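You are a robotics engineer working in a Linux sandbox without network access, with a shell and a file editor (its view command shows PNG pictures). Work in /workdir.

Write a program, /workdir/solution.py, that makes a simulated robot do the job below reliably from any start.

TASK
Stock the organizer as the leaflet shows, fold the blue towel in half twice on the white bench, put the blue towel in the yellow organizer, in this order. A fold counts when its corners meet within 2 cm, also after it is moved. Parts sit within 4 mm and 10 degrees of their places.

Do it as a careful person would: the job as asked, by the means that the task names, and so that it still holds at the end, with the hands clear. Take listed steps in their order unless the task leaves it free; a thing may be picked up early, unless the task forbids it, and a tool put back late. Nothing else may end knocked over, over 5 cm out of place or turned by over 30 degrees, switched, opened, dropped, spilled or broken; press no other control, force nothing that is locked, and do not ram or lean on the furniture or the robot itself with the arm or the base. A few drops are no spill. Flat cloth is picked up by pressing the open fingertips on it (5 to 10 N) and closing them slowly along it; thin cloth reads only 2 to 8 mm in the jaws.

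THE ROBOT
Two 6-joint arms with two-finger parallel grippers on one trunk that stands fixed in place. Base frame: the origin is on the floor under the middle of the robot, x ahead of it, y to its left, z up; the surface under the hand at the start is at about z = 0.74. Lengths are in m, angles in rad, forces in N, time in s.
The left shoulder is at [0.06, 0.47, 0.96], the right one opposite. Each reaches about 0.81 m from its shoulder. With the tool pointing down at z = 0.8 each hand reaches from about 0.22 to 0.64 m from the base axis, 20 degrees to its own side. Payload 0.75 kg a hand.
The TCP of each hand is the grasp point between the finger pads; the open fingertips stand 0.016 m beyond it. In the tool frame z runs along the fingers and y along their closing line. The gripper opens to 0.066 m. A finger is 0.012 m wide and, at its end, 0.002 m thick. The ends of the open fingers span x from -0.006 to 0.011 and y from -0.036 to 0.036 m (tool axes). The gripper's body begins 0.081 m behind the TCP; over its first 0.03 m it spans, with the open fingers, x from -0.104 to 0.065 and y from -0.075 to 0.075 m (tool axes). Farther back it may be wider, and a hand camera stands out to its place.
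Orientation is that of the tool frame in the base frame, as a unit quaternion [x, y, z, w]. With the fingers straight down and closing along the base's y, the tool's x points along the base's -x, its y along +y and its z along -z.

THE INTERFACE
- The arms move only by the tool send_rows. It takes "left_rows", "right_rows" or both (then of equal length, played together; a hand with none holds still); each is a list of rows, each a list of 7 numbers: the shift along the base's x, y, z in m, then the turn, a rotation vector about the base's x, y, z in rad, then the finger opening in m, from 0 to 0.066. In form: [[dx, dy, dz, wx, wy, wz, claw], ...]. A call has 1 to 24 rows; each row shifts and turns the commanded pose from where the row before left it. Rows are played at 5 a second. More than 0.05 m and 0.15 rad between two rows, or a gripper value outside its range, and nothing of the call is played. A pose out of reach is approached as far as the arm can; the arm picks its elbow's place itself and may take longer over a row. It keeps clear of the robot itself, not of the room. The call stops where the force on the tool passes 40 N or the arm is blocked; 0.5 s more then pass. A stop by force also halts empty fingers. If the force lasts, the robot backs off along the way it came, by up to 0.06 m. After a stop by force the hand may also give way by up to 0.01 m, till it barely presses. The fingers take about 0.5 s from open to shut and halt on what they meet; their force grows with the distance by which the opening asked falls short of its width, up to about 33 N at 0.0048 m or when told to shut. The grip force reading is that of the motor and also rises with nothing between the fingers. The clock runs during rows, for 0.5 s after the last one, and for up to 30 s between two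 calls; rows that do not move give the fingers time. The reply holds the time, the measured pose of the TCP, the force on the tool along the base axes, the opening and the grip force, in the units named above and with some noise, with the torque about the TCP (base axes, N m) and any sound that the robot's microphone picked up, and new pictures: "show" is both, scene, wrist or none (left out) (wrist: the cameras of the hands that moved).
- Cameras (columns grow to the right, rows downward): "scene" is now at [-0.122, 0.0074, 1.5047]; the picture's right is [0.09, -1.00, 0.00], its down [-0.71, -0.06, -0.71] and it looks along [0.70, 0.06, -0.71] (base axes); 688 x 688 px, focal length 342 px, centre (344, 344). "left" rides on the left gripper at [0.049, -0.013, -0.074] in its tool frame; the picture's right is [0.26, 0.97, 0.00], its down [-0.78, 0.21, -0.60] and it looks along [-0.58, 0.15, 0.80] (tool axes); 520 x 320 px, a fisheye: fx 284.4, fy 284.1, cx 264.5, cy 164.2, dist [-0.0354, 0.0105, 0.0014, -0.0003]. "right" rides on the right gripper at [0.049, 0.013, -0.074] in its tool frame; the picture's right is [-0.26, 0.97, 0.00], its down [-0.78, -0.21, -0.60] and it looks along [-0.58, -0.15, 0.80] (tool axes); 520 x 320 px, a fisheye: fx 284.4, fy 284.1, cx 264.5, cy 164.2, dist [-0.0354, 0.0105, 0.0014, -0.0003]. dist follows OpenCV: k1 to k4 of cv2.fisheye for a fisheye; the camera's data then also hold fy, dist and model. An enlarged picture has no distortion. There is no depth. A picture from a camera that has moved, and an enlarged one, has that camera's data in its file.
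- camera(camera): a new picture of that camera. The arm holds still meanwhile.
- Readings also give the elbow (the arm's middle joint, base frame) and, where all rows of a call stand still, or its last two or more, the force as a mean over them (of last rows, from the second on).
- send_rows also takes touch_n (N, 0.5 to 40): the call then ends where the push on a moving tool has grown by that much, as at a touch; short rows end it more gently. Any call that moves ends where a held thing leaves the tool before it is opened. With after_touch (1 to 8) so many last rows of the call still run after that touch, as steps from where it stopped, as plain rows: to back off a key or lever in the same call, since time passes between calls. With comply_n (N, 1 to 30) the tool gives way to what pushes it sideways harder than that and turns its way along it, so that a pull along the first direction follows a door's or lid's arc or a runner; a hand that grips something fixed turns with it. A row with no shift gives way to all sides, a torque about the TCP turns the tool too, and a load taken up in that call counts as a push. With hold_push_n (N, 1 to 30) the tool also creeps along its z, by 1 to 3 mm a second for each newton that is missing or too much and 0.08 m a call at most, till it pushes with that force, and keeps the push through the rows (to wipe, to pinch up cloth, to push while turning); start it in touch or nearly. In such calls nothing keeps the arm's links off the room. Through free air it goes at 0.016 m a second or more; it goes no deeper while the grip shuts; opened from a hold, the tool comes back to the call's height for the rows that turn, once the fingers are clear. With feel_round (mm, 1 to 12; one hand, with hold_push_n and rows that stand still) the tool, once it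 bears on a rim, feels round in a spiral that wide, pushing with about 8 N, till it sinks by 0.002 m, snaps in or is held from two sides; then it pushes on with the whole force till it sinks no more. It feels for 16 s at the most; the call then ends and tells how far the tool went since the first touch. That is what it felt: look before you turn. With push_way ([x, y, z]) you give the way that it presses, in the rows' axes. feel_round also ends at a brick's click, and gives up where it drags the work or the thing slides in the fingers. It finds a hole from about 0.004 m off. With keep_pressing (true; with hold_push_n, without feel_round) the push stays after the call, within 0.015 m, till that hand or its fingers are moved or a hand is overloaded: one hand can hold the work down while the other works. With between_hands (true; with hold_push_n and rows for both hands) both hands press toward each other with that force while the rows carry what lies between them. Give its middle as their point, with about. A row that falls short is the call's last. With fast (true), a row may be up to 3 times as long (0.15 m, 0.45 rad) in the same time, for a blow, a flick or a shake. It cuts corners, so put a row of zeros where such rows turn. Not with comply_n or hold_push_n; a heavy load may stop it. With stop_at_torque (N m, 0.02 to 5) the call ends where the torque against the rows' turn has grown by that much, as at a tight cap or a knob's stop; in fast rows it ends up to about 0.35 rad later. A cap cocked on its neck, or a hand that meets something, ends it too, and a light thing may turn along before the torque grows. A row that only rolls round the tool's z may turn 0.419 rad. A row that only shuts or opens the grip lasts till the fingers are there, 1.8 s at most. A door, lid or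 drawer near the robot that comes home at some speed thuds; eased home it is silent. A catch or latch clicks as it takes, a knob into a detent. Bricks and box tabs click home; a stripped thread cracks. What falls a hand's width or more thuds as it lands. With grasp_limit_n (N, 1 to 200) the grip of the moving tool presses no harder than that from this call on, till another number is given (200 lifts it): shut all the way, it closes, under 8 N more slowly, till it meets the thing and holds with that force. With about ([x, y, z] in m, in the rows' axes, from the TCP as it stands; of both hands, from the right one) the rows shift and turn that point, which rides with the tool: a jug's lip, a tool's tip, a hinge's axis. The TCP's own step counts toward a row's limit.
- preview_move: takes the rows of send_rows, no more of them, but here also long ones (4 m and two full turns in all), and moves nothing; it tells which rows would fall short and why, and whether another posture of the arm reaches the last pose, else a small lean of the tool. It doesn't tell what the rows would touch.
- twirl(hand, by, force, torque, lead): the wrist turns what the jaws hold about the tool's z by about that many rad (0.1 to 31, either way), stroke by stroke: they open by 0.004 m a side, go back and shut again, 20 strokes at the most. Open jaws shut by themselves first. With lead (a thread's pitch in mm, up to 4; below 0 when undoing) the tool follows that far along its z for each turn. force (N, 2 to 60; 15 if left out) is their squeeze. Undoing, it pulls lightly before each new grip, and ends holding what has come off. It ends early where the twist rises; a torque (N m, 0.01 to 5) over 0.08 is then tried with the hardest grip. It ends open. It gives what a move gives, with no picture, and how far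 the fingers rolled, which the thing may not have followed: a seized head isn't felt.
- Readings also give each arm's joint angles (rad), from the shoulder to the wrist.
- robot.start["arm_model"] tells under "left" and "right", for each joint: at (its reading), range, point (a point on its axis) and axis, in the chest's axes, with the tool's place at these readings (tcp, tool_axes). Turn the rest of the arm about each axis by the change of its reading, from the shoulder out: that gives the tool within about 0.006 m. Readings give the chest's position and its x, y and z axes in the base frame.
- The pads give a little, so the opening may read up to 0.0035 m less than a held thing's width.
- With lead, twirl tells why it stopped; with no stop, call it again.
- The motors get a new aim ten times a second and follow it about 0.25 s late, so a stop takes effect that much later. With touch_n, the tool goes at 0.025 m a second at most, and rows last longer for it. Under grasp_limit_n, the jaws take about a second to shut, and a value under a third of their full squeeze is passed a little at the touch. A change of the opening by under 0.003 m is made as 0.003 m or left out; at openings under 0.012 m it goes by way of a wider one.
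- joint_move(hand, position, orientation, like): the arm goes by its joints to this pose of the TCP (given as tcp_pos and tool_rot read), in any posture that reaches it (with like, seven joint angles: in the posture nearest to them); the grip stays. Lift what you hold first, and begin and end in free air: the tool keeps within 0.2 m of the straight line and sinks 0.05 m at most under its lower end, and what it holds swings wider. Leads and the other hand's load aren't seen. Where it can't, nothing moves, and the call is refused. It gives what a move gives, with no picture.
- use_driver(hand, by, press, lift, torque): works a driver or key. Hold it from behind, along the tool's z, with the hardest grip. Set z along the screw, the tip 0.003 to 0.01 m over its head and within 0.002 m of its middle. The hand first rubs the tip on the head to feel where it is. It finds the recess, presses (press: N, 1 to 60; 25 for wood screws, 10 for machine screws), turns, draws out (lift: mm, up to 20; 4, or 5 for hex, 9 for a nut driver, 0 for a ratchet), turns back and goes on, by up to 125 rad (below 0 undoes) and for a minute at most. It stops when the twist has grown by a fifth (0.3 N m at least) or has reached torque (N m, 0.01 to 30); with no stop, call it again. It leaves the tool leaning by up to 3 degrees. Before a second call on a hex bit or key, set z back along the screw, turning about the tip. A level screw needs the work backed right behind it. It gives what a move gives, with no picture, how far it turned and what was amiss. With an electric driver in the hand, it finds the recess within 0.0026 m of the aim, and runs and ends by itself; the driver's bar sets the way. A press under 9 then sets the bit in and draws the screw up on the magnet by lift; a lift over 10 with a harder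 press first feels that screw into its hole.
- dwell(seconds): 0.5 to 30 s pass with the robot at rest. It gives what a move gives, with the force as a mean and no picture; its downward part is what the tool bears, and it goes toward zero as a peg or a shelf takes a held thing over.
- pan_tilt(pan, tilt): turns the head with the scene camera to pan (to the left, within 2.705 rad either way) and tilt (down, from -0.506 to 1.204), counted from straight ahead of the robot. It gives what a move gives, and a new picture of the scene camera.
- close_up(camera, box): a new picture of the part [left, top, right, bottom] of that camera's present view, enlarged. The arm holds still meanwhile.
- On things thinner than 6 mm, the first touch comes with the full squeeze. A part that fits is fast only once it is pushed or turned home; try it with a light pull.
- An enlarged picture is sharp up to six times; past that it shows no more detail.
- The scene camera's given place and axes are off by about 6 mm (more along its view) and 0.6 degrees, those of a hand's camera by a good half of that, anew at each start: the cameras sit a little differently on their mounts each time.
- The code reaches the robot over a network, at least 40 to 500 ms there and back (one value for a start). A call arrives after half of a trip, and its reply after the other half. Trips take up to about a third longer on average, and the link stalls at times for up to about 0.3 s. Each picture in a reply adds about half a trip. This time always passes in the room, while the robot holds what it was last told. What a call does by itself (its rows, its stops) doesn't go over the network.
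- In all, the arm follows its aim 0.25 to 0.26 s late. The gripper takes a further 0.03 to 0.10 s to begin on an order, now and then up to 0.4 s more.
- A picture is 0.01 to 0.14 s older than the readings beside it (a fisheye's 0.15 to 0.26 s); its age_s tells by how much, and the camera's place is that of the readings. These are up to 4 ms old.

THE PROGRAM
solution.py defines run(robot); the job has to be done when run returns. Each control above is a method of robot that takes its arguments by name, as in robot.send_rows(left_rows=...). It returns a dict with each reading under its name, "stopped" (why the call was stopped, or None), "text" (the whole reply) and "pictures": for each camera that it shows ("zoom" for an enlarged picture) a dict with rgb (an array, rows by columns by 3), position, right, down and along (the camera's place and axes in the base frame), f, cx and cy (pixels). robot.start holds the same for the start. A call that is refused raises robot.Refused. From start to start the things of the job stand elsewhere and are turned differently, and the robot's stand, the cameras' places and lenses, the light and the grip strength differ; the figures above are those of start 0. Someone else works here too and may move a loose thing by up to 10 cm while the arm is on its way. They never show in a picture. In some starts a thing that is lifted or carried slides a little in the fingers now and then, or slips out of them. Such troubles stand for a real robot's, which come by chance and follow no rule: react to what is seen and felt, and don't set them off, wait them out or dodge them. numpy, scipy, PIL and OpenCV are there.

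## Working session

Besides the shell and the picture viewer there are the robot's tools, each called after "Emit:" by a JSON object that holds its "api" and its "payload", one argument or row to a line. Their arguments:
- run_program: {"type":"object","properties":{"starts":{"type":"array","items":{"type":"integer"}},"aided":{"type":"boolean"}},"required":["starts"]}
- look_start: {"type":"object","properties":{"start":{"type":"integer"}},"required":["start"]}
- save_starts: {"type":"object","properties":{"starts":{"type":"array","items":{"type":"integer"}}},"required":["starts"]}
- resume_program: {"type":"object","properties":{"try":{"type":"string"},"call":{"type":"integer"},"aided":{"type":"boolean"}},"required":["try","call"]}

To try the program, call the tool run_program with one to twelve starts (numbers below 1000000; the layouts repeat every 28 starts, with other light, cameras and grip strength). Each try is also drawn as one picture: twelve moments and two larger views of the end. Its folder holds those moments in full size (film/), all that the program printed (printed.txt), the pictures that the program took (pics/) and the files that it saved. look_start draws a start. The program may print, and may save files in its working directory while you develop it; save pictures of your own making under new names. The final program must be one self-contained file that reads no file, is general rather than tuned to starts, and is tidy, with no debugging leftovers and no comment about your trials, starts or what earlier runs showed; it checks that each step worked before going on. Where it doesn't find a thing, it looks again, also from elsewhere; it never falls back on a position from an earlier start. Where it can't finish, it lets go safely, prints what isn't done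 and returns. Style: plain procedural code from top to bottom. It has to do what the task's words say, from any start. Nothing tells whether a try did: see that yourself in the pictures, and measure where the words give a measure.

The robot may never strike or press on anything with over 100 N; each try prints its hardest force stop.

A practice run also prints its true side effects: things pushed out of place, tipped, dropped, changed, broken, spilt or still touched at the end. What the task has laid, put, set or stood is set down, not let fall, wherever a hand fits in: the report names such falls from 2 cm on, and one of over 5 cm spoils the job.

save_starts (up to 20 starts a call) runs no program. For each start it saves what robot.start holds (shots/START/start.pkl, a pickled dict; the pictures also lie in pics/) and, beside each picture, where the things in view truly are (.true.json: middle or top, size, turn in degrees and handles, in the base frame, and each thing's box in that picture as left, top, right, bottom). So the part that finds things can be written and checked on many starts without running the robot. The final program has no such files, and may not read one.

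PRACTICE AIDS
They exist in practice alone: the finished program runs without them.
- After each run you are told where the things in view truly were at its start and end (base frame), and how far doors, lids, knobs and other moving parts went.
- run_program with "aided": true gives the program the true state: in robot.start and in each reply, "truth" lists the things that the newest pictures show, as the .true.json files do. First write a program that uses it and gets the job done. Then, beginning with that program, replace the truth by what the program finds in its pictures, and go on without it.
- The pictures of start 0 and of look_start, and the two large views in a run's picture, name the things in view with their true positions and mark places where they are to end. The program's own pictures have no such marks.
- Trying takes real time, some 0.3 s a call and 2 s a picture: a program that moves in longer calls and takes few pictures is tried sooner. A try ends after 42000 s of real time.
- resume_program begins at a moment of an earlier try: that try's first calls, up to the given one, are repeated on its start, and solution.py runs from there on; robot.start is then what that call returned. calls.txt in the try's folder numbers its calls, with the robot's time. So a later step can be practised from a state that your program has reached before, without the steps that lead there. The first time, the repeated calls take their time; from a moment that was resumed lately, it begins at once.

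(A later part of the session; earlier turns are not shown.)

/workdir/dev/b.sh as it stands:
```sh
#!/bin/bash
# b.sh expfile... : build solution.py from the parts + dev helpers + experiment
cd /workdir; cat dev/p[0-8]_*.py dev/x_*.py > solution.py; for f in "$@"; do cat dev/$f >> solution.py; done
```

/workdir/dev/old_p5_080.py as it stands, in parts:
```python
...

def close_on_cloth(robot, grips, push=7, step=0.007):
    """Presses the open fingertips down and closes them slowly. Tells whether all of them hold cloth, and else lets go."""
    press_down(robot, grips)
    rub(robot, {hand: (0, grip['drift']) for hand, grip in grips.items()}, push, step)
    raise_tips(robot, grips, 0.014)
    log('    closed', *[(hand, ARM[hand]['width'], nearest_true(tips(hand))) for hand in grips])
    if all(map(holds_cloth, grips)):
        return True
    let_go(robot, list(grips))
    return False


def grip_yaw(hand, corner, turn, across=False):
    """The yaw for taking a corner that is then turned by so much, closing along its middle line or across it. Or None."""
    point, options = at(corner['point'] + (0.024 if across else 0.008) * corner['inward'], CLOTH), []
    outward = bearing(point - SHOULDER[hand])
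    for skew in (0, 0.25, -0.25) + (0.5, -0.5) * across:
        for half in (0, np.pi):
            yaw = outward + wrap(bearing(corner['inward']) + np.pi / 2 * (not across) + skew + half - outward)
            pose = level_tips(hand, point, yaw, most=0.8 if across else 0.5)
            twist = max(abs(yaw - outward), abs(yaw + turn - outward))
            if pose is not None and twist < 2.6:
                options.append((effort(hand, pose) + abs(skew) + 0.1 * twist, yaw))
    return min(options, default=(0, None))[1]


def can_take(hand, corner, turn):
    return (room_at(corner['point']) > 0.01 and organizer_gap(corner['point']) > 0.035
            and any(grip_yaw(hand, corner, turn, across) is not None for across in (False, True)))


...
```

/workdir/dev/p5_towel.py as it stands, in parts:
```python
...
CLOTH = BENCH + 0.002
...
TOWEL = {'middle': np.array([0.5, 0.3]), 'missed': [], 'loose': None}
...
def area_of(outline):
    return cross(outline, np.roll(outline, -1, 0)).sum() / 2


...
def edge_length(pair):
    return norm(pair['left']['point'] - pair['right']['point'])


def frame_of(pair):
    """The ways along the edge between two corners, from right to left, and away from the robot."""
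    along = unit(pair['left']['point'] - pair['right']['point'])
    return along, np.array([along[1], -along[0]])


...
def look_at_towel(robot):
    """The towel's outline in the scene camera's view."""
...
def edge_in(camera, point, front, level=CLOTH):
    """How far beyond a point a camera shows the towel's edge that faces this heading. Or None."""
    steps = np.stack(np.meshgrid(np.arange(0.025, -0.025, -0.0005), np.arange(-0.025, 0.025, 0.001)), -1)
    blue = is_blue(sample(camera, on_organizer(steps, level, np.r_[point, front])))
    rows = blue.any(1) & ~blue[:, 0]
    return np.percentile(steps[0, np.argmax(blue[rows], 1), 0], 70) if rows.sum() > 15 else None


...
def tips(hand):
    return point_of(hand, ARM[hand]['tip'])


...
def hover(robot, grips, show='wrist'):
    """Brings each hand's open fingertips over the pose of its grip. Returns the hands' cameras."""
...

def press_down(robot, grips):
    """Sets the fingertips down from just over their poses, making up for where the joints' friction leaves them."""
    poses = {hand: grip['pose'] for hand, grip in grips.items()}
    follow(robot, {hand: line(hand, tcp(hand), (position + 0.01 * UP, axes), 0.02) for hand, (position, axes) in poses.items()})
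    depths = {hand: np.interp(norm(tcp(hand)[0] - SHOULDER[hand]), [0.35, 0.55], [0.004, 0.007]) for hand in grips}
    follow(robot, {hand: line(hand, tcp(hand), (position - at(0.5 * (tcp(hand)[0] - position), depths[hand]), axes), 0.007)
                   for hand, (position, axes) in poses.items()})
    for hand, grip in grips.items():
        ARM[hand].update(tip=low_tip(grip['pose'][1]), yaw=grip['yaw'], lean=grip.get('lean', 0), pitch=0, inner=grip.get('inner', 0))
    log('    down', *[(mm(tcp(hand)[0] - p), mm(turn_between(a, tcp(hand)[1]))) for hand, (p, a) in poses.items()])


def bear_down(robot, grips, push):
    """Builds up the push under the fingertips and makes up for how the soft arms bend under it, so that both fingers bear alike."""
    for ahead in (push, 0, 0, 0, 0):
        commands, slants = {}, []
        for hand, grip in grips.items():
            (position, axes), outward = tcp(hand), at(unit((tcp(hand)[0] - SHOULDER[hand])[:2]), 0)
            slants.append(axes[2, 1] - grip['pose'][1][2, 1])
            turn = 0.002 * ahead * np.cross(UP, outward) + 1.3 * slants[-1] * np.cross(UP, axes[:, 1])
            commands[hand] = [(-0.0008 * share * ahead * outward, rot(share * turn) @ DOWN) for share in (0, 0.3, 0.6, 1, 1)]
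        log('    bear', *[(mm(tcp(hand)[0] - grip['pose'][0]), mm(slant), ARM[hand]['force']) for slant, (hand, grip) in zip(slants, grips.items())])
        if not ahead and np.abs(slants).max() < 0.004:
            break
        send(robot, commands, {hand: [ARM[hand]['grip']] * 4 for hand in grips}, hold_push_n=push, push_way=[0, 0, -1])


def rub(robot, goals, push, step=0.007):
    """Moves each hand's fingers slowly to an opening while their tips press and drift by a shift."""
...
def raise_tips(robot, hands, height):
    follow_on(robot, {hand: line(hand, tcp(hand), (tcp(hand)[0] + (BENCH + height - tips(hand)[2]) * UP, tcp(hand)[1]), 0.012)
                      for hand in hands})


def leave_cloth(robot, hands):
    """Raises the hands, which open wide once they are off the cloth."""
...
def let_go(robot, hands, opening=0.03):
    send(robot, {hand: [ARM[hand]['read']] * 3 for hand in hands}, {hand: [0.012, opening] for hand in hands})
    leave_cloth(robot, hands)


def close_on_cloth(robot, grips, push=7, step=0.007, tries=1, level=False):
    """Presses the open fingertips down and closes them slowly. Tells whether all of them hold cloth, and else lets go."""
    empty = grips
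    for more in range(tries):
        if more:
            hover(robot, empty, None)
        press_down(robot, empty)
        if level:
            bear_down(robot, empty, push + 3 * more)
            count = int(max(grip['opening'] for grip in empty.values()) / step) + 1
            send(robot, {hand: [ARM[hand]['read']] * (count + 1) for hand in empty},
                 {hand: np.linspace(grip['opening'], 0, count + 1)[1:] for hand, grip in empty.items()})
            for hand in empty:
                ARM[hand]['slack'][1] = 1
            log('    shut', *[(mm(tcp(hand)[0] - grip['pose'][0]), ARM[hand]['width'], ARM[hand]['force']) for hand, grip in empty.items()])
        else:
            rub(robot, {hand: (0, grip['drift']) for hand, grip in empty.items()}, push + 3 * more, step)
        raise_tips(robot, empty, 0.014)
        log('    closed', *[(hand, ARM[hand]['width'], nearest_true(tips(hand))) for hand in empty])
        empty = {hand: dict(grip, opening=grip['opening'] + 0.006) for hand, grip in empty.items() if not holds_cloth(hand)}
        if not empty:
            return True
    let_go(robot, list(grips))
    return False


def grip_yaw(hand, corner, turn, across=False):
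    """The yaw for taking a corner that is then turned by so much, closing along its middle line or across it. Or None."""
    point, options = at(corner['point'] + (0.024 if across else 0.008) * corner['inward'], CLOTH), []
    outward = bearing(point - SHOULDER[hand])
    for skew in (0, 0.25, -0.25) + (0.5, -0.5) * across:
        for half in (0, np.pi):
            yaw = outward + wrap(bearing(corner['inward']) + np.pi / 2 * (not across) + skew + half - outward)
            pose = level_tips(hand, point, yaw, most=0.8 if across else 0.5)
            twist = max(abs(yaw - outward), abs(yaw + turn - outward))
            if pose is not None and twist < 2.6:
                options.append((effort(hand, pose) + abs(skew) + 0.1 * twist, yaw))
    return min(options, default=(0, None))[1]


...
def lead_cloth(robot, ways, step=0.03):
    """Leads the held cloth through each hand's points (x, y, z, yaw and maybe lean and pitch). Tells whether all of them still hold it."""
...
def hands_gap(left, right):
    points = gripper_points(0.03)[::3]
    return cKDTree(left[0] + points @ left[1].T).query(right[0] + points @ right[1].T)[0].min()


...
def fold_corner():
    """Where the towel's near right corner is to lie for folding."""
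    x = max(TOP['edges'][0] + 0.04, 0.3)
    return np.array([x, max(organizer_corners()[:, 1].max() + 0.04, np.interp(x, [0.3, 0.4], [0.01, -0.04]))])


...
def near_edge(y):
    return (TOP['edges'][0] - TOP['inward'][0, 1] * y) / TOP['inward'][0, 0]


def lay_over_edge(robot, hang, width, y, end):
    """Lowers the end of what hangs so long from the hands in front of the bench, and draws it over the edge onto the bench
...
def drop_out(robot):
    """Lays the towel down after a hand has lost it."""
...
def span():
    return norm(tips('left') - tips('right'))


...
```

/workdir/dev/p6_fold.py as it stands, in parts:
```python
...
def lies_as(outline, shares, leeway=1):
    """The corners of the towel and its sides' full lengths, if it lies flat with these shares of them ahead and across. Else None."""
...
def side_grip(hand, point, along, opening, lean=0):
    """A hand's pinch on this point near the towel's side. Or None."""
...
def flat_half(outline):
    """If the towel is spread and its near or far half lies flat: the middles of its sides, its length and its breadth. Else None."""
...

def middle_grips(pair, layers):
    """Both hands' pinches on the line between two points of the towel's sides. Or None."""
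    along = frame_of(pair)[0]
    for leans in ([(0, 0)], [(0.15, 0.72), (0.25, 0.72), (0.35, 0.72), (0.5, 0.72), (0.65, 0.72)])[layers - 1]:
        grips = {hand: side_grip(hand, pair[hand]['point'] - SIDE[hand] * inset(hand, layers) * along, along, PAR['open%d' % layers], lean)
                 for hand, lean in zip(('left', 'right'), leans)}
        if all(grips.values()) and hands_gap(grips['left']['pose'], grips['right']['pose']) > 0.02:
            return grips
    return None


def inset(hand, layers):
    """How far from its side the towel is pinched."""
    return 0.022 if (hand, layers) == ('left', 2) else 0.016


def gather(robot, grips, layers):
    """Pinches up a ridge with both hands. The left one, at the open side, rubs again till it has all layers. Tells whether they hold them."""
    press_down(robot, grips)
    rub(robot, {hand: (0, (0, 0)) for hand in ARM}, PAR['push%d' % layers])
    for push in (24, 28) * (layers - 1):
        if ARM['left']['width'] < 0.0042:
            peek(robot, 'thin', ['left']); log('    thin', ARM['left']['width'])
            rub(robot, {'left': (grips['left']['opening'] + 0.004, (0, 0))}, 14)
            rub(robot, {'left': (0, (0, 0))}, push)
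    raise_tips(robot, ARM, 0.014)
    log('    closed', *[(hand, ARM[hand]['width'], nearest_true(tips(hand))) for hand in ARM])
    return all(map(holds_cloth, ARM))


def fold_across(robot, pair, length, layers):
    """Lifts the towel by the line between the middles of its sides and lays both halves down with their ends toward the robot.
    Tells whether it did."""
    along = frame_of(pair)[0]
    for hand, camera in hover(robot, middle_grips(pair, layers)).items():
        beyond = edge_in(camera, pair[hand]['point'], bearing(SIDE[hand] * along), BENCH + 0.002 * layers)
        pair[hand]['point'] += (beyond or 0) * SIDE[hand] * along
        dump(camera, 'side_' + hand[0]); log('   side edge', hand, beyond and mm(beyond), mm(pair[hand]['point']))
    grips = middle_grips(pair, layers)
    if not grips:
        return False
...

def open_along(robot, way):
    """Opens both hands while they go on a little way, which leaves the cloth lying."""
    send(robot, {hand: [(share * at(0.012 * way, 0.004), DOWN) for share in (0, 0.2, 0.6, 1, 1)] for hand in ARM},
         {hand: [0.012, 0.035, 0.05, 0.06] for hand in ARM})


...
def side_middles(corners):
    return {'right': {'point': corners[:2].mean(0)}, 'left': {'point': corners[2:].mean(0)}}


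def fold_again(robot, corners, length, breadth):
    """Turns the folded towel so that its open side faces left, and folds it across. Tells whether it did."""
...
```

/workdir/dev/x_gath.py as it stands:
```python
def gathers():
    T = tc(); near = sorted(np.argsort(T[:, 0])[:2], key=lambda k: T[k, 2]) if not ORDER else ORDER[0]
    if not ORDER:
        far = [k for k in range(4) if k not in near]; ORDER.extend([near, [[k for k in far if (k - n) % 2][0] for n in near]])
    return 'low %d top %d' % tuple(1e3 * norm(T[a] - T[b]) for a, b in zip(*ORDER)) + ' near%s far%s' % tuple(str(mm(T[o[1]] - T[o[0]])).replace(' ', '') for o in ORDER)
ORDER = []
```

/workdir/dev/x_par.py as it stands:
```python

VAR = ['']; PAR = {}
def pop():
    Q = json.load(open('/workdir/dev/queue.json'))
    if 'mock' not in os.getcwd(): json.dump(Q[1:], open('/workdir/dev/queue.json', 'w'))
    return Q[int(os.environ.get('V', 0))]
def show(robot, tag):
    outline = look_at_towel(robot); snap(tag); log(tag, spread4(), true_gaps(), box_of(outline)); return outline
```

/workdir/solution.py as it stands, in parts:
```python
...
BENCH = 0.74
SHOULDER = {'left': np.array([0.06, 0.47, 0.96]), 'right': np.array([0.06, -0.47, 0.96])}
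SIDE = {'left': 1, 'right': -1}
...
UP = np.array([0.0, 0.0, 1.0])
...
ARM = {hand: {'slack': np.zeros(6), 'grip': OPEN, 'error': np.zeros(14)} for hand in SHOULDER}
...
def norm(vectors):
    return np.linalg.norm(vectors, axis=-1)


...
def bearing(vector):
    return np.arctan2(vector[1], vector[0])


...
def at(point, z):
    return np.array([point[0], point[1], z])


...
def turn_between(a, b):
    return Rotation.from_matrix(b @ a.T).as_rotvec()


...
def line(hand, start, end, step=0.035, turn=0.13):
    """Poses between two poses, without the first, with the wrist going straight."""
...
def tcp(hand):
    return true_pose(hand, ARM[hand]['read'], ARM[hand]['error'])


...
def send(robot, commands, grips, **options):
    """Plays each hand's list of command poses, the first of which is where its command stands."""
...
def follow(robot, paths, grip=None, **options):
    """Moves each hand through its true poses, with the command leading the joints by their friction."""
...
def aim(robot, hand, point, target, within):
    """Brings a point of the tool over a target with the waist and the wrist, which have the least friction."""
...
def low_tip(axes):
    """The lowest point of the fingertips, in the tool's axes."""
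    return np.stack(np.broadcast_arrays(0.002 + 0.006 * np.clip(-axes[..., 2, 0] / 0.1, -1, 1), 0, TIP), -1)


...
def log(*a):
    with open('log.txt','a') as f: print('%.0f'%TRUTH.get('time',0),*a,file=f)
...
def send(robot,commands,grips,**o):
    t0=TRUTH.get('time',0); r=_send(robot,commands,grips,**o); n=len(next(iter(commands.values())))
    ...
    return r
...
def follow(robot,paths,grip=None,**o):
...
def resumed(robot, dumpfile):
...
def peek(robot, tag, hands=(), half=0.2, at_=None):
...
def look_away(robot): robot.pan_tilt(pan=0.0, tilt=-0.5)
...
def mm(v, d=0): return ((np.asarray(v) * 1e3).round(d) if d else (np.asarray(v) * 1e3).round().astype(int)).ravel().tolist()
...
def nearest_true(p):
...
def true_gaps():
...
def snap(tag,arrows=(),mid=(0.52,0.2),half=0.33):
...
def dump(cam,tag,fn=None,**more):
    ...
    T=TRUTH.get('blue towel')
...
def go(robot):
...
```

```bash
cd /workdir; cp dev/p5_towel.py dev/old_p5_098.py; cp dev/p6_fold.py dev/old_p6_098.py; python3 - <<'EOF'
s=open('dev/p5_towel.py').read()
old=s[s.index("def press_down"):s.index("def bear_down")]
new='''def press_down(robot, grips, within=None):
    """Sets the fingertips down from just over their poses, making up for where the joints' friction leaves them."""
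    poses = {hand: grip['pose'] for hand, grip in grips.items()}
    follow(robot, {hand: line(hand, tcp(hand), (position + (0.005 if within else 0.01) * UP, axes), 0.02) for hand, (position, axes) in poses.items()})
    for hand, (position, axes) in poses.items() if within else ():
        log('    over', mm(tcp(hand)[0] - position))
        aim(robot, hand, low_tip(axes), position + axes @ low_tip(axes), within)
        log('    aimed', mm(tcp(hand)[0] + tcp(hand)[1] @ low_tip(axes) - position - axes @ low_tip(axes)))
    depths = {hand: np.interp(norm(tcp(hand)[0] - SHOULDER[hand]), [0.35, 0.55], [0.004, 0.007]) for hand in grips}
    if within:
        follow(robot, {hand: [(at(tcp(hand)[0], position[2] - depths[hand] / 2), tcp(hand)[1])] for hand, (position, _) in poses.items()})
    else:
        follow(robot, {hand: line(hand, tcp(hand), (position - at(0.5 * (tcp(hand)[0] - position), depths[hand]), axes), 0.007)
                       for hand, (position, axes) in poses.items()})
    for hand, grip in grips.items():
        ARM[hand].update(tip=low_tip(grip['pose'][1]), yaw=grip['yaw'], lean=grip.get('lean', 0), pitch=0, inner=grip.get('inner', 0))
    log('    down', *[(mm(tips(hand) - p - a @ low_tip(a)), mm(turn_between(a, tcp(hand)[1]))) for hand, (p, a) in poses.items()])


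'''
s=s.replace(old,new)
s=s.replace("log('    bear', *[(mm(tcp(hand)[0] - grip['pose'][0]), mm(slant), ARM[hand]['force'])","log('    bear', *[(mm(tips(hand) - grip['pose'][0] - grip['pose'][1] @ ARM[hand]['tip']), mm(slant), int(ARM[hand]['force'][2]))")
old=s[s.index("def close_on_cloth"):s.index("def grip_yaw")]
new='''def close_on_cloth(robot, grips, push=7, step=0.007):
    """Presses the open fingertips down and closes them slowly. Tells whether all of them hold cloth, and else lets go."""
    press_down(robot, grips)
    rub(robot, {hand: (0, grip['drift']) for hand, grip in grips.items()}, push, step)
    raise_tips(robot, grips, 0.014)
    log('    closed', *[(hand, ARM[hand]['width'], nearest_true(tips(hand))) for hand in grips])
    if all(map(holds_cloth, grips)):
        return True
    let_go(robot, list(grips))
    return False


def gather(robot, grips, push):
    """Pinches up a ridge midway between each hand's fingertips, which stay where they were set."""
    press_down(robot, grips, 0.001)
    for _ in range(4):
        widths = {hand: min(ARM[hand]['width'], grip['opening']) for hand, grip in grips.items()}
        if max(widths.values()) > 0.02:
            bear_down(robot, grips, push)
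        count = int(max(widths.values()) / 0.007) + 2
        reply = send(robot, {hand: [ARM[hand]['read']] * count for hand in grips}, {hand: np.linspace(widths[hand], 0, count)[1:] for hand in grips})
        log('    shut', *[(mm(tips(hand) - grip['pose'][0] - grip['pose'][1] @ ARM[hand]['tip']), ARM[hand]['width'], int(ARM[hand]['force'][2])) for hand, grip in grips.items()])
        for hand in grips:
            ARM[hand]['slack'][1], ARM[hand]['grip'] = 1, ARM[hand]['width'] * bool(reply['stopped'])
        if not reply['stopped']:
            break
    raise_tips(robot, grips, 0.014)


'''
s=s.replace(old,new)
open('dev/p5_towel.py','w').write(s)

s=open('dev/p6_fold.py').read()
old=s[s.index("def middle_grips"):s.index("def open_along")]
new='''def middle_grips(pair, layers):
    """Both hands' pinches on the line between two points of the towel's sides. Or None."""
    along, ahead = frame_of(pair)
    for leans in ([(0, 0)], [(0.25, 0.6), (0.25, 0.72), (0.35, 0.72)])[layers - 1]:
        grips = {hand: side_grip(hand, pair[hand]['point'] - SIDE[hand] * inset(hand, layers) * along - nearer(hand, layers) * ahead, along, 0.05, lean)
                 for hand, lean in zip(('left', 'right'), leans)}
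        if all(grips.values()) and hands_gap(grips['left']['pose'], grips['right']['pose']) > 0.02:
            return grips
    return None


def inset(hand, layers):
    """How far from its side the towel is pinched."""
    return PAR['in%d' % layers][hand == 'right']


def nearer(hand, layers):
    return PAR['near%d' % layers][hand == 'right']


def fold_across(robot, pair, length, layers):
    """Lifts the towel by the line between the middles of its sides and lays both halves down with their ends toward the robot.
    Tells whether it did."""
    along = frame_of(pair)[0]
    for hand, camera in hover(robot, middle_grips(pair, layers)).items():
        beyond = edge_in(camera, pair[hand]['point'], bearing(SIDE[hand] * along), CLOTH + 0.002 * (hand == 'right' and layers == 2))
        pair[hand]['point'] += (beyond or 0) * SIDE[hand] * along
        dump(camera, 'side_' + hand[0]); log('   side edge', hand, beyond and mm(beyond), mm(pair[hand]['point']))
    grips = middle_grips(pair, layers)
    if not grips:
        return False
    if layers == 2: log('  first', gathers(True))  #dev
    gather(robot, grips, PAR['push%d' % layers])
    if not all(map(holds_cloth, ARM)):
        let_go(robot, list(ARM), 0.05)
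        return False
    if layers == 2: log('  gathered', gathers())  #dev
    width, hang = edge_length(pair) - sum(inset(hand, layers) for hand in ARM) + PAR['taut'][layers - 1], length / 2 - 0.005
    log('   middle', layers, *[mm(tips(hand) - at(pair[hand]['point'], BENCH)) for hand in ARM], [round(float(ARM[hand]['lean']), 2) for hand in ARM], mm(span()), mm(edge_length(pair)), [ARM[hand]['width'] for hand in ARM])
    peek(robot, 'pinched', list(ARM) if layers > 1 else (), at_=at((pair['left']['point'] + pair['right']['point']) / 2, CLOTH), half=0.2)
    ends = {hand: tips(hand)[:2] + SIDE[hand] * along * (width - span()) / 2 for hand in ARM}
    y = fold_corner()[1] + edge_length(pair) / 2
    end = near_edge(y) + 0.03 + hang
    held = lead_cloth(robot, {hand: [[*ends[hand], BENCH + z, bearing(-SIDE[hand] * along)] for z in (0.04, hang + 0.015)] for hand in ARM}, 0.025)
    log('    span', mm(span()), mm(width), ARM['left']['width'])
    peek(robot, 'hang', at_=at((ends['left'] + ends['right']) / 2, 0.83), half=0.2)
    if not held or not lay_over_edge(robot, hang, width, y, end):
        drop_out(robot)
        return False
    peek(robot, 'landed', at_=np.array([end - 0.08, y, 0.75]), half=0.2)
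    open_along(robot, np.array([1, 0]))
    leave_cloth(robot, list(ARM))
    TOWEL.update(middle=np.array([end - length / 4, y]), loose=np.pi)
    return True


'''
s=s.replace(old,new)
open('dev/p6_fold.py','w').write(s)
s=open('dev/x_gath.py').read()
s=s.replace("def gathers():\n","def gathers(fresh=False):\n    if fresh: ORDER.clear()\n")
open('dev/x_gath.py','w').write(s)
s=open('dev/x_par.py').read()
s=s.replace("PAR = {}","PAR = dict(in1=(0.016, 0.016), in2=(0.004, 0.004), near1=(0.0065, 0.0065), near2=(0.005, 0.004), push1=13, push2=13, taut=(0.01, 0.003))")
open('dev/x_par.py','w').write(s)
EOF
cat > dev/e47.py <<'EOF'
def run(robot):
    v = VAR[0] = pop(); PAR.update(src='085_start2/top02.pkl')
    PAR.update(eval('dict(%s)' % v)); resumed(robot, PAR['src']); log('VARIANT', v)
    outline = look_at_towel(robot)
    if area_of(outline) > 0.07:
        flat = flat_half(outline)
        if fold_across(robot, *flat[:2], 1):
            half = lies_as(look_at_towel(robot), [0.5, 1], 1.5); snap('F1'); log('FOLD1', true_gaps())
            if fold_again(robot, half[0], flat[2], flat[1] / 2): show(robot, 'F2')
    else:
        corners, sides = lies_as(outline, [1, 0.5], 1.5)
        if fold_across(robot, side_middles(corners), sides[0], 2): show(robot, 'F2')
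    look_away(robot)
EOF
echo '[""]' > dev/queue.json; dev/b.sh e47.py; python3 -c "import ast;ast.parse(open('solution.py').read())"
```

```text
(no output)
```

Emit:
{"api": "resume_program", "payload": {
  "try": "085_start2",
  "call": 63,
  "aided": true
}}

```text
start 2: the program ran to its end; ended at 249 s after 66 calls; force stops 1, the hardest at 40 N; side effects: none; picture: runs/099_start2/film.png
truly, at the start (base frame, m): yellow organizer middle [0.496, -0.048, 0.755], turned -92.0 degrees; brass pipe nipple middle [0.428, -0.571, 0.759], turned -101.0 degrees; brass pipe nipple middle [0.574, -0.489, 0.765], turned -70.0 degrees; brass pipe nipple middle [0.501, -0.33, 0.772], turned 42.0 degrees; brass pipe nipple middle [0.412, -0.303, 0.778], turned -93.0 degrees; brass pipe nipple middle [0.498, -0.497, 0.784], turned -75.0 degrees; brass pipe nipple middle [0.469, -0.414, 0.791], turned -71.0 degrees; black pipe nipple middle [0.575, -0.31, 0.759], turned -9.0 degrees; black pipe nipple middle [0.295, -0.163, 0.765], turned -162.0 degrees; black pipe nipple middle [0.402, -0.382, 0.772], turned 151.0 degrees; black pipe nipple middle [0.494, -0.55, 0.778], turned 115.0 degrees; black pipe nipple middle [0.408, -0.444, 0.784], turned 148.0 degrees; black pipe nipple middle [0.682, -0.489, 0.791], turned -122.0 degrees; blue towel middle [0.528, 0.185, 0.757], its own corners [[0.49, 0.174, 0.741], [0.49, 0.097, 0.776], [0.531, 0.08, 0.779], [0.66, 0.287, 0.741]], 37% lying open; white bench top [0.595, 0.015, 0.74], turned -90.0 degrees; yellow organizer top [0.551, -0.05, 0.744], turned -92.0 degrees
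truly, at the end (base frame, m): yellow organizer middle [0.504, -0.237, 0.755], turned -84.0 degrees; brass pipe nipple middle [0.574, -0.489, 0.765], turned -70.0 degrees; brass pipe nipple middle [0.505, -0.376, 0.772], turned 28.0 degrees; brass pipe nipple middle [0.423, -0.384, 0.778], turned -96.0 degrees; brass pipe nipple middle [0.498, -0.497, 0.784], turned -75.0 degrees; brass pipe nipple middle [0.469, -0.414, 0.791], turned -71.0 degrees; black pipe nipple middle [0.583, -0.37, 0.759], turned -18.0 degrees; black pipe nipple middle [0.295, -0.163, 0.765], turned -162.0 degrees; black pipe nipple middle [0.4, -0.39, 0.772], turned 144.0 degrees; black pipe nipple middle [0.494, -0.55, 0.778], turned 115.0 degrees; black pipe nipple middle [0.408, -0.444, 0.784], turned 148.0 degrees; black pipe nipple middle [0.682, -0.489, 0.791], turned -122.0 degrees; blue towel middle [0.354, 0.08, 0.755], its own corners [[0.287, 0.17, 0.741], [0.352, 0.159, 0.741], [0.363, 0.091, 0.741], [0.278, 0.06, 0.749]], 27% lying open; white bench top [0.595, 0.015, 0.74], turned -90.0 degrees; yellow organizer top [0.558, -0.231, 0.744], turned -84.0 degrees
```

```bash
cd /workdir; cut -c1-200 runs/099_start2/log.txt; python3 dev/mm.py 099 4 400 2:1 2:side_l:1 2:pinched_s:1 2:pinched_l 2:hang_s:1 2:gap_s:1 2:landed_s:1 2:2 2>&1 | tail -n 3
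```

```text
132 VARIANT 
132    half [0, 3] [293] ([4, 3], [2]) [341]
140    side edge left [-2] [439, 293]
140    side edge right [-1] [453, 3]
141     over [-1, 0, 5]
143     aimed [0, 0, 4]
143     over [0, -1, 5]
144     aimed [0, 1, 5]
145     down ([0, 0, -1], [5, 9, -6]) ([0, 1, 0], [4, 0, -1])
145     bear ([0, 0, -1], [-8], 7) ([0, 1, 0], [-1], 5)
146     bear ([3, -1, -2], [12], 18) ([2, 2, 0], [-7], 11)
148     bear ([2, -1, -2], [7], 13) ([2, 3, 0], [-3], 17)
150     bear ([2, -1, -2], [3], 16) ([2, 3, 0], [-3], 15)
158     shut ([4, 0, -2], 0.0031, 16) ([1, 4, 0], 0.0046, 14)
159    middle 1 [-11, -13, 3] [-13, 11, 3] [0.0, 0.46] [266] [291] [0.0029, 0.0022]
159    pinched [295, -7, 741, 282, 288, 741, 578, 298, 741, 589, 6, 747] [] 
162     span [266] [269] 0.0029
162    hang [432, 3, 753, 421, 295, 760, 427, 298, 763, 437, 6, 752] [] 2-1[6,3,3] 0-3[-5,-3,1]
167    gap [207, 7, 690, 211, 300, 690, 219, 302, 694, 215, 10, 690] [] 3-0[8,3,0] 2-1[8,2,4]
170    landed [280, 7, 743, 276, 301, 742, 282, 303, 741, 280, 9, 741] [] 1-2[-6,-2,1] 0-3[0,-2,2]
178    fit [0.5, 1] ([295, 169, 298, 174], [3, 2, 1, 4], [2], [277, 8])
178 TOP 0 F1 0.53 [278, 5, 743, 276, 299, 742, 282, 301, 741, 279, 8, 741]
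178 FOLD1 1-2[-6,-2,1] 0-3[-1,-3,2]
178    wheel (np.float64(0.05435775707605582), np.float64(-0.0076081908811305166), np.float64(0.7777899725163178)) 1.563188135913766 -1.593188135913766
186     down ([3, 0, -2], [-9, -4, -1]) ([1, 2, -1], [5, 0, 3])
191    wheeled ([5, -4, -1], array([ 14.1, -13.3,   5.5])) ([10, 4, 0], array([ 8.6, 13.2,  8.2]))
199    fit [1, 0.5] ([166, 296, 166, 298], [1, 1, 5, 4], [1], [243, -3])
199 TOP 1 turned 0.51 [238, 160, 743, 532, 174, 742, 534, 169, 741, 241, 159, 741]
199   TURNED 1-2[-2,5,1] 0-3[-3,1,2] True
205    side edge left [-1] [388, 168]
205    side edge right [0] [391, 3]
205   first low 293 top 294 near[-3,1,2] far[-2,5,1]
206     over [-2, 0, 3]
210     aimed [0, 1, 1]
210     over [1, 1, 5]
210     aimed [0, 0, 3]
211     down ([0, 1, -1], [4, 3, -1]) ([0, 1, 0], [5, 3, 9])
211     bear ([0, 1, -1], [-3], 8) ([0, 1, 0], [3], 9)
213     bear ([2, -1, -2], [11], 16) ([2, 2, 0], [-2], 10)
214     bear ([2, 0, -2], [4], 14) ([2, 2, 0], [-1], 19)
216     bear ([2, 0, -2], [3], 17) ([2, 2, 0], [-2], 15)
224     shut ([6, 1, -2], 0.0022, 19) ([4, 2, 0], 0.0071, 12)
226   gathered low 263 top 253 near[6,4,0] far[-4,4,0]
226    middle 2 [-9, 2, 3] [-9, -4, 2] [0.26, 0.6] [171] [165] [0.0022, 0.0021]
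228    pinched [251, 164, 741, 503, 176, 742, 508, 172, 742, 245, 160, 741] [0.0022, 0.0021] 3-0[-6,-4,0] 2-1[5,-4,0]
230     span [160] [160] 0.0022
230    hang [376, 162, 764, 408, 174, 772, 419, 121, 741, 322, 96, 741] [] 1-0[32,12,8] 0-2[-43,41,23] 1-2[-11,53,31]
236    gap [187, 173, 702, 247, 174, 741, 306, 102, 743, 221, 78, 743] [] 
238    landed [281, 166, 741, 346, 158, 741, 356, 91, 741, 274, 59, 753] [] 1-0[65,-8,0] 2-1[10,-67,0]
246 TOP 2 F2 0.27 [280, 169, 741, 345, 158, 741, 356, 90, 741, 271, 59, 749]
246 F2 MAX 123 1-0[65,-11,0] 2-1[11,-68,0] (array([0.3565, 0.0847]), 0.1786666363477707, 0.1669999659061432, np.float64(1.5707963267948966))
```

View /workdir/view/a.png

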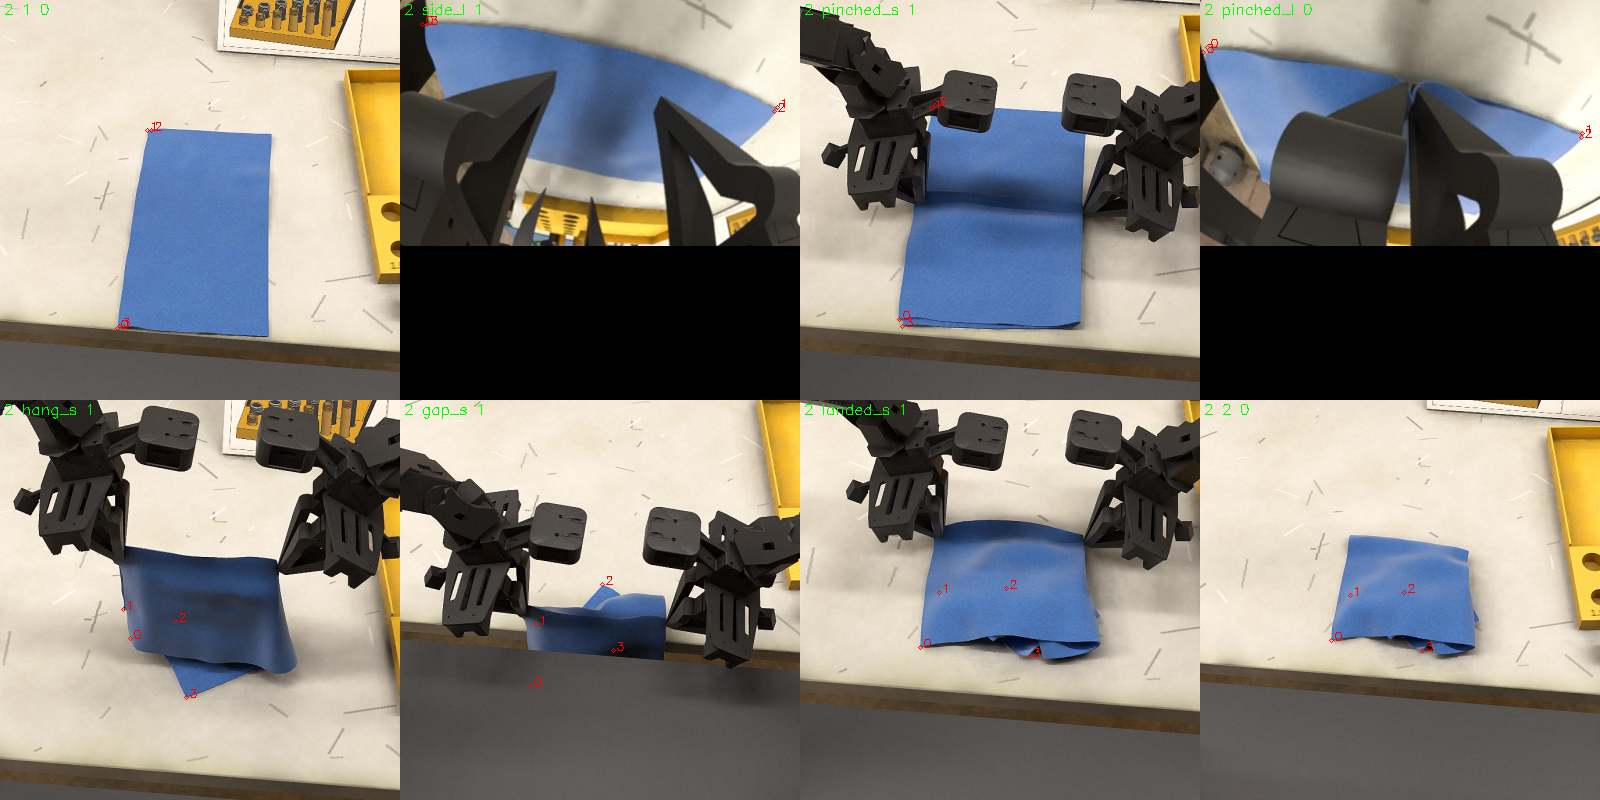

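```bash
cd /workdir; echo '["src=\"085_start2/top04.pkl\",in2=(0.02,0.004)"]' > dev/queue.json; dev/b.sh e47.py
```

```text
(no output)
```

Emit:
{"api": "resume_program", "payload": {
  "try": "085_start2",
  "call": 94,
  "aided": true
}}

```text
start 2: the program ran to its end; ended at 240 s after 35 calls; force stops 0; side effects: none; picture: runs/100_start2/film.png
truly, at the start (base frame, m): yellow organizer middle [0.496, -0.048, 0.755], turned -92.0 degrees; brass pipe nipple middle [0.428, -0.571, 0.759], turned -101.0 degrees; brass pipe nipple middle [0.574, -0.489, 0.765], turned -70.0 degrees; brass pipe nipple middle [0.501, -0.33, 0.772], turned 42.0 degrees; brass pipe nipple middle [0.412, -0.303, 0.778], turned -93.0 degrees; brass pipe nipple middle [0.498, -0.497, 0.784], turned -75.0 degrees; brass pipe nipple middle [0.469, -0.414, 0.791], turned -71.0 degrees; black pipe nipple middle [0.575, -0.31, 0.759], turned -9.0 degrees; black pipe nipple middle [0.295, -0.163, 0.765], turned -162.0 degrees; black pipe nipple middle [0.402, -0.382, 0.772], turned 151.0 degrees; black pipe nipple middle [0.494, -0.55, 0.778], turned 115.0 degrees; black pipe nipple middle [0.408, -0.444, 0.784], turned 148.0 degrees; black pipe nipple middle [0.682, -0.489, 0.791], turned -122.0 degrees; blue towel middle [0.528, 0.185, 0.757], its own corners [[0.49, 0.174, 0.741], [0.49, 0.097, 0.776], [0.531, 0.08, 0.779], [0.66, 0.287, 0.741]], 37% lying open; white bench top [0.595, 0.015, 0.74], turned -90.0 degrees; yellow organizer top [0.551, -0.05, 0.744], turned -92.0 degrees
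truly, at the end (base frame, m): yellow organizer middle [0.504, -0.237, 0.755], turned -84.0 degrees; brass pipe nipple middle [0.574, -0.489, 0.765], turned -70.0 degrees; brass pipe nipple middle [0.505, -0.376, 0.772], turned 28.0 degrees; brass pipe nipple middle [0.423, -0.384, 0.778], turned -96.0 degrees; brass pipe nipple middle [0.498, -0.497, 0.784], turned -75.0 degrees; brass pipe nipple middle [0.469, -0.414, 0.791], turned -71.0 degrees; black pipe nipple middle [0.583, -0.37, 0.759], turned -18.0 degrees; black pipe nipple middle [0.295, -0.163, 0.765], turned -162.0 degrees; black pipe nipple middle [0.4, -0.39, 0.772], turned 144.0 degrees; black pipe nipple middle [0.494, -0.55, 0.778], turned 115.0 degrees; black pipe nipple middle [0.408, -0.444, 0.784], turned 148.0 degrees; black pipe nipple middle [0.682, -0.489, 0.791], turned -122.0 degrees; blue towel middle [0.365, 0.114, 0.746], its own corners [[0.291, 0.177, 0.743], [0.329, 0.216, 0.741], [0.318, 0.215, 0.741], [0.297, 0.179, 0.742]], 28% lying open; white bench top [0.595, 0.015, 0.74], turned -90.0 degrees; yellow organizer top [0.558, -0.231, 0.744], turned -84.0 degrees
```

```bash
cd /workdir; cut -c1-200 runs/100_start2/log.txt | grep -v "over\|aimed"; python3 dev/mm.py 100 3 400 2:pinched_s 2:pinched_l 2:hang_s 2:gap_s 2:landed_s 2:0 2>&1 | tail -n 3
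```

```text
190 VARIANT src="085_start2/top04.pkl",in2=(0.02,0.004)
190    fit [1, 0.5] ([164, 294, 166, 297], [1, 2, 6, 3], [1], [239, -3])
196    side edge left [-1] [386, 169]
196    side edge right [0] [386, 4]
196   first low 294 top 293 near[-2,1,1] far[-3,4,1]
201     down ([0, 0, -1], [-1, 2, -1]) ([1, 0, 0], [-2, 4, 11])
201     bear ([0, 0, -1], [-2], 7) ([1, 0, 0], [4], 7)
202     bear ([1, 0, -2], [10], 16) ([2, 2, 0], [-3], 12)
204     bear ([0, 0, -1], [5], 15) ([2, 2, 0], [-3], 17)
205     bear ([0, 0, -1], [-3], 17) ([2, 2, 0], [-3], 15)
208   STOP row 4 (left hand): the held thing left the tool; the commanded pose is  [2.9, -1.2, 3.9] [-1.8, -2.2, 1.6]
208     shut ([1, 0, -1], 0.0227, 3) ([2, 2, 0], 0.0251, 1)
208     bear ([1, 0, -1], [-3], 3) ([2, 2, 0], [2], 1)
209     bear ([2, 0, -2], [10], 18) ([3, 3, 0], [-2], 11)
211     bear ([2, 0, -1], [8], 14) ([4, 4, 0], [-5], 18)
212     bear ([2, 0, -2], [-4], 17) ([4, 4, 0], [-2], 13)
214     bear ([2, -1, -2], [-3], 20) ([4, 4, 0], [-1], 18)
216     shut ([2, -1, -1], 0.0118, 17) ([4, 5, 0], 0.0015, 14)
217   gathered low 255 top 241 near[3,2,1] far[-11,1,0]
217    middle 2 [-7, -19, 3] [-4, 3, 4] [0.26, 0.6] [143] [165] [0.0043, 0.0015]
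219    pinched [253, 160, 742, 493, 187, 743, 504, 186, 743, 251, 159, 741] [0.0043, 0.0015] 2-1[11,-1,0] 0-3[2,1,1]
222     span [144] [144] 0.0043
222    hang [362, 154, 773, 398, 190, 776, 377, 192, 771, 373, 151, 771] [] 1-0[36,36,3] 0-2[-15,-38,2] 1-2[21,-2,5] 3-2[-4,-41,0] 0-3[-11,3,2] 1-3[25,39,5]
227    gap [194, 165, 703, 236, 200, 703, 217, 202, 698, 207, 161, 702] [] 1-0[42,35,0] 0-2[-23,-37,5] 1-2[19,-2,5] 3-2[-10,-41,4] 0-3[-13,4,1] 1-3[29,39,1]
230    landed [288, 178, 744, 321, 213, 741, 311, 212, 741, 294, 179, 743] [] 0-1[-33,-35,3] 2-1[-10,-1,0] 3-1[-27,-34,2] 0-2[-23,-34,3] 3-2[-17,-33,2] 0-3[-6,-1,1]
238 TOP 0 F2 0.28 [284, 176, 743, 322, 215, 741, 311, 214, 741, 290, 178, 742]
238 F2 MAX 54 0-1[-38,-39,2] 2-1[-11,-1,0] 3-1[-32,-37,1] 0-2[-27,-38,2] 3-2[-21,-36,1] 0-3[-6,-2,1] (array([0.3631, 0.1094]), 0.20333269238471985, 0.16271059215068817, np.float64(1.5034053017265505))
```

View /workdir/view/a.png

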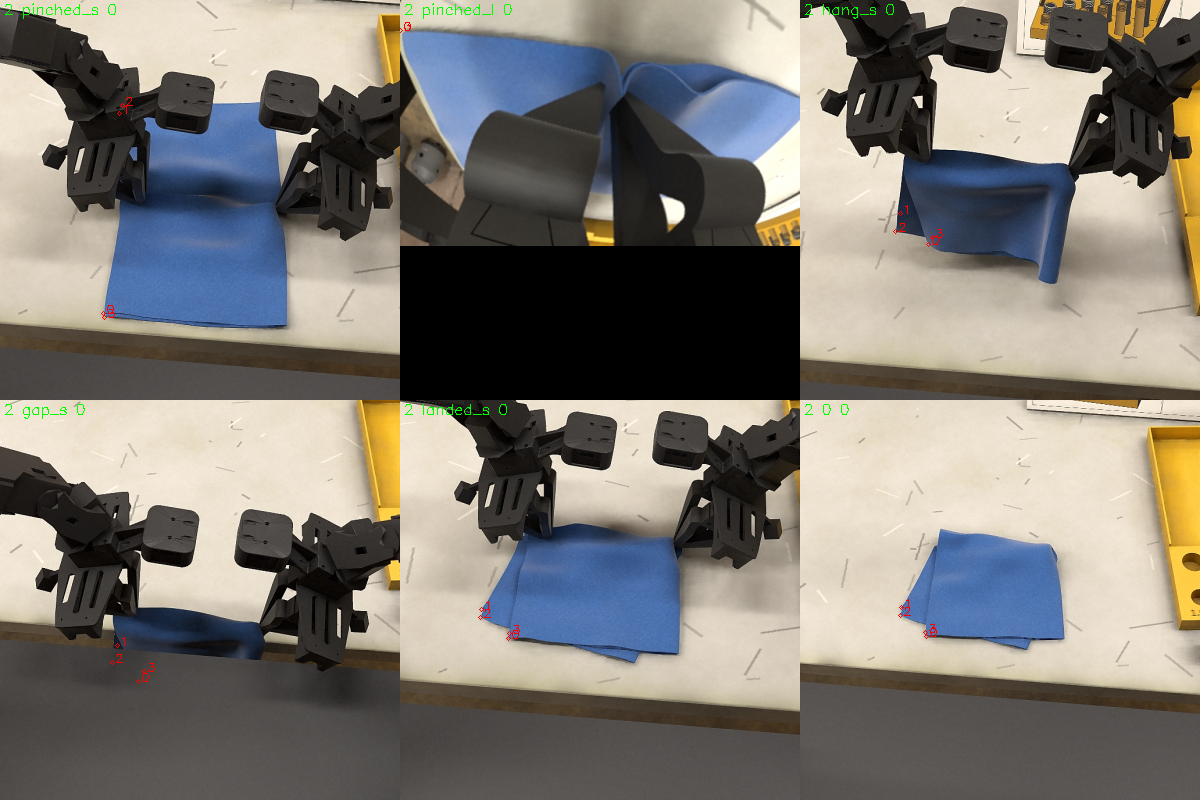

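```bash
cd /workdir; for f in runs/08[45]_start*/log.txt; do awk -v f=${f:5:11} '/PAR/{print f, $0} /middle 2/{print "  ", prev2; print "  ", prev; print "  ",$0} /FOLD2/{print "   =>",$0} /rubbed/{prev2=$0} /closed/{prev=$0}' $f; done | sed 's/array([^)]*)//g; s/np.float64//g' | cut -c1-175 | grep -v "^08.*PAR" | head -n 90; grep -h "PAR" runs/08[45]_start*/log.txt | cut -c1-80 | sort | uniq -c
```

```text
   
   229     closed ('left', 0.005, 'c1[-94,38,-1]') ('right', 0.0035, 'c3[112,117,7]')
   229    middle 2 [8, -32, 2] [16, 34, 3] [0.18, 0.72] [98] [165]
   => 251 FOLD2 MAX 26 1-0[-3,-11,6] 2-0[-16,-21,2] 3-0[-17,-8,0] 1-2[13,10,4] 1-3[14,-3,6] 2-3[1,-13,2] True
   
   251     closed ('left', 0.0126, 'c1[-110,38,0]') ('right', 0.0043, 'c2[-112,130,-2]')
   251    middle 2 [-3, -30, 2] [9, 25, 3] [0.42, 0.72] [105] [161]
   => 274 FOLD2 MAX 93 1-0[16,-3,2] 2-3[-1,-10,7] False
   
   205     closed ('left', 0.0071, 'c3[-127,14,-1]') ('right', 0.0034, 'c0[-128,112,-2]')
   205    middle 2 [9, -34, 2] [10, 29, 4] [0.18, 0.72] [101] [165]
   => 226 FOLD2 MAX 29 0-1[-14,-19,3] 2-1[-6,-3,1] 3-1[-14,-26,2] 0-2[-8,-16,2] 3-2[-8,-23,1] 0-3[0,7,1] False
   
   428     closed ('left', 0.0028, 'c1[133,17,0]') ('right', 0.0029, 'c1[144,74,-2]')
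   428    middle 2 [20, -45, 2] [19, 43, 4] [0.3, 0.72] [58] [145]
   => 454 FOLD2 MAX 141 1-2[45,-3,1] False
   
   439     closed ('left', 0.0021, 'c0[-135,38,0]') ('right', 0.0045, 'c3[152,92,-2]')
   439    middle 2 [10, -36, 4] [13, 28, 4] [0.38, 0.84] [85] [150]
   => 459 FOLD2 MAX 115 3-0[-3,-37,0] 2-1[7,-44,6] 3-1[40,29,6] False
   
   354     closed ('left', 0.0033, 'c3[134,19,-3]') ('right', 0.0046, 'c1[-120,108,-1]')
   354    middle 2 [10, -34, 4] [16, 41, 3] [0.3, 0.72] [71] [146]
   => 378 FOLD2 MAX 83 0-1[-28,-13,1] 3-1[37,23,12] 1-2[-41,-34,1] 3-2[-4,-11,13] False
   
   300     closed ('left', 0.0057, 'c3[-111,42,-2]') ('right', 0.0037, 'c3[-96,149,-1]')
   300    middle 2 [4, -34, 3] [8, 27, 2] [0.16, 0.7] [108] [170]
   => 320 FOLD2 MAX 23 0-1[-18,-13,3] 2-1[-23,-5,0] 3-1[-15,-17,2] 0-2[5,-8,3] 3-2[8,-12,2] 0-3[-3,4,1] True
   
   221     closed ('left', 0.0086, 'c0[-128,47,0]') ('right', 0.0038, 'c0[-111,136,1]')
   221    middle 2 [2, -29, 3] [8, 25, 2] [0.6, 0.64] [90] [145]
   => 244 FOLD2 MAX 29 0-1[17,18,2] 2-1[3,26,0] 0-2[14,-8,2] 0-3[2,-7,5] 1-3[-15,-25,3] 2-3[-12,1,3] False
   246     rubbed ([385, 149, 742], 0.002, )
   248     closed ('left', 0.002, 'c1[-128,2,0]') ('right', 0.0027, 'c1[-135,99,-16]')
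   248    middle 2 [5, -27, 2] [9, 31, 18] [0.16, 0.72] [99] [156]
   => 270 FOLD2 MAX 141 1-0[-6,-8,1] 2-3[-2,5,19] False
   206     rubbed ([383, 145, 741], 0.0055, ) ([394, 32, 744], 0.0081, )
   209     closed ('left', 0.0021, 'c3[-126,6,-1]') ('right', 0.0057, 'c1[116,139,-2]')
   209    middle 2 [-1, -23, 2] [11, 30, 4] [0.16, 0.72] [113] [165]
   => 229 FOLD2 MAX 110 1-0[2,-7,0] 2-0[8,-59,0] 2-1[6,-52,0] False
   527     rubbed ([425, 117, 741], 0.0074, ) ([417, 25, 743], 0.0078, )
   530     closed ('left', 0.0062, 'c3[-145,20,5]') ('right', 0.0032, 'c3[-139,106,4]')
   530    middle 2 [6, -31, 3] [11, 27, 4] [0.26, 0.72] [85] [144]
   => 552 FOLD2 MAX 21 2-0[-2,0,11] 3-0[-3,-4,9] 0-1[-10,-9,2] 2-1[-12,-9,13] 3-1[-13,-13,11] 2-3[1,4,2] True
   400     rubbed ([400, 140, 742], 0.0022, )
   402     closed ('left', 0.0022, 'c1[-114,41,3]') ('right', 0.0028, 'c1[-107,129,-12]')
   402    middle 2 [9, -33, 2] [13, 41, 17] [0.16, 0.72] [90] [163]
   => 421 FOLD2 MAX 192 1-0[-1,-5,4] False
   255     rubbed ([414, 117, 744], 0.008, ) ([415, 32, 743], 0.0028, )
   257     closed ('left', 0.0054, 'c0[-140,26,1]') ('right', 0.0028, 'c0[-140,105,2]')
   257    middle 2 [6, -32, 4] [13, 31, 3] [0.26, 0.72] [79] [142]
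   => 276 FOLD2 MAX 143 2-0[-4,-20,0] 0-3[0,17,1] 2-3[-4,-3,1] False
   386     rubbed ([412, 122, 744], 0.0038, )
   388     closed ('left', 0.0037, 'c2[118,60,-3]') ('right', 0.002, 'c3[127,116,-16]')
   388    middle 2 [11, -36, 5] [11, 33, 17] [0.26, 0.64] [82] [149]
   => 410 FOLD2 MAX 28 1-0[1,-1,2] 3-0[-1,-28,0] 0-2[-12,4,3] 1-2[-11,3,5] 3-2[-13,-24,3] 1-3[2,27,2] True
   248     rubbed ([487, 146, 745], 0.0044, ) ([488, 46, 743], 0.0067, )
   251     closed ('left', 0.0027, 'c1[-125,22,-4]') ('right', 0.0021, 'c2[-136,116,-3]')
   251    middle 2 [1, -23, 6] [10, 26, 4] [0.26, 0.64] [104] [152]
   => 274 FOLD2 MAX 215 1-0[-2,-4,1] False
   261     rubbed ([389, 141, 741], 0.0086, ) ([389, 29, 741], 0.0068, )
   263     closed ('left', 0.0062, 'c2[-119,22,0]') ('right', 0.0036, 'c2[-122,133,-1]')
   263    middle 2 [4, -30, 1] [7, 25, 2] [0.16, 0.72] [111] [166]
   => 284 FOLD2 MAX 134 1-0[1,-1,2] 2-3[-7,-33,21] False
      2 6 PAR {'open1': 0.05, 'push1': 13, 'open2': 0.05, 'push2': 23}
      1 6 PAR {'open1': 0.05, 'push1': 13, 'open2': 0.058, 'push2': 23}
      2 6 PAR {'open1': 0.05, 'push1': 13, 'push2': 22}
      1 6 PAR {'open1': 0.066, 'push1': 15, 'push2': 22}
      2 7 PAR {'open1': 0.05, 'push1': 13, 'open2': 0.05, 'push2': 17}
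      1 7 PAR {'open1': 0.05, 'push1': 13, 'open2': 0.05, 'push2': 23}
      3 7 PAR {'open1': 0.05, 'push1': 13, 'open2': 0.058, 'push2': 17}
      2 7 PAR {'open1': 0.05, 'push1': 13, 'open2': 0.058, 'push2': 23}
      3 7 PAR {'open1': 0.05, 'push1': 13, 'push2': 17}
      1 7 PAR {'open1': 0.05, 'push1': 13, 'push2': 22}
      3 7 PAR {'open1': 0.066, 'push1': 15, 'push2': 17}
      2 7 PAR {'open1': 0.066, 'push1': 15, 'push2': 22}
      1 8 PAR {'open1': 0.05, 'push1': 13, 'open2': 0.05, 'push2': 17}
```

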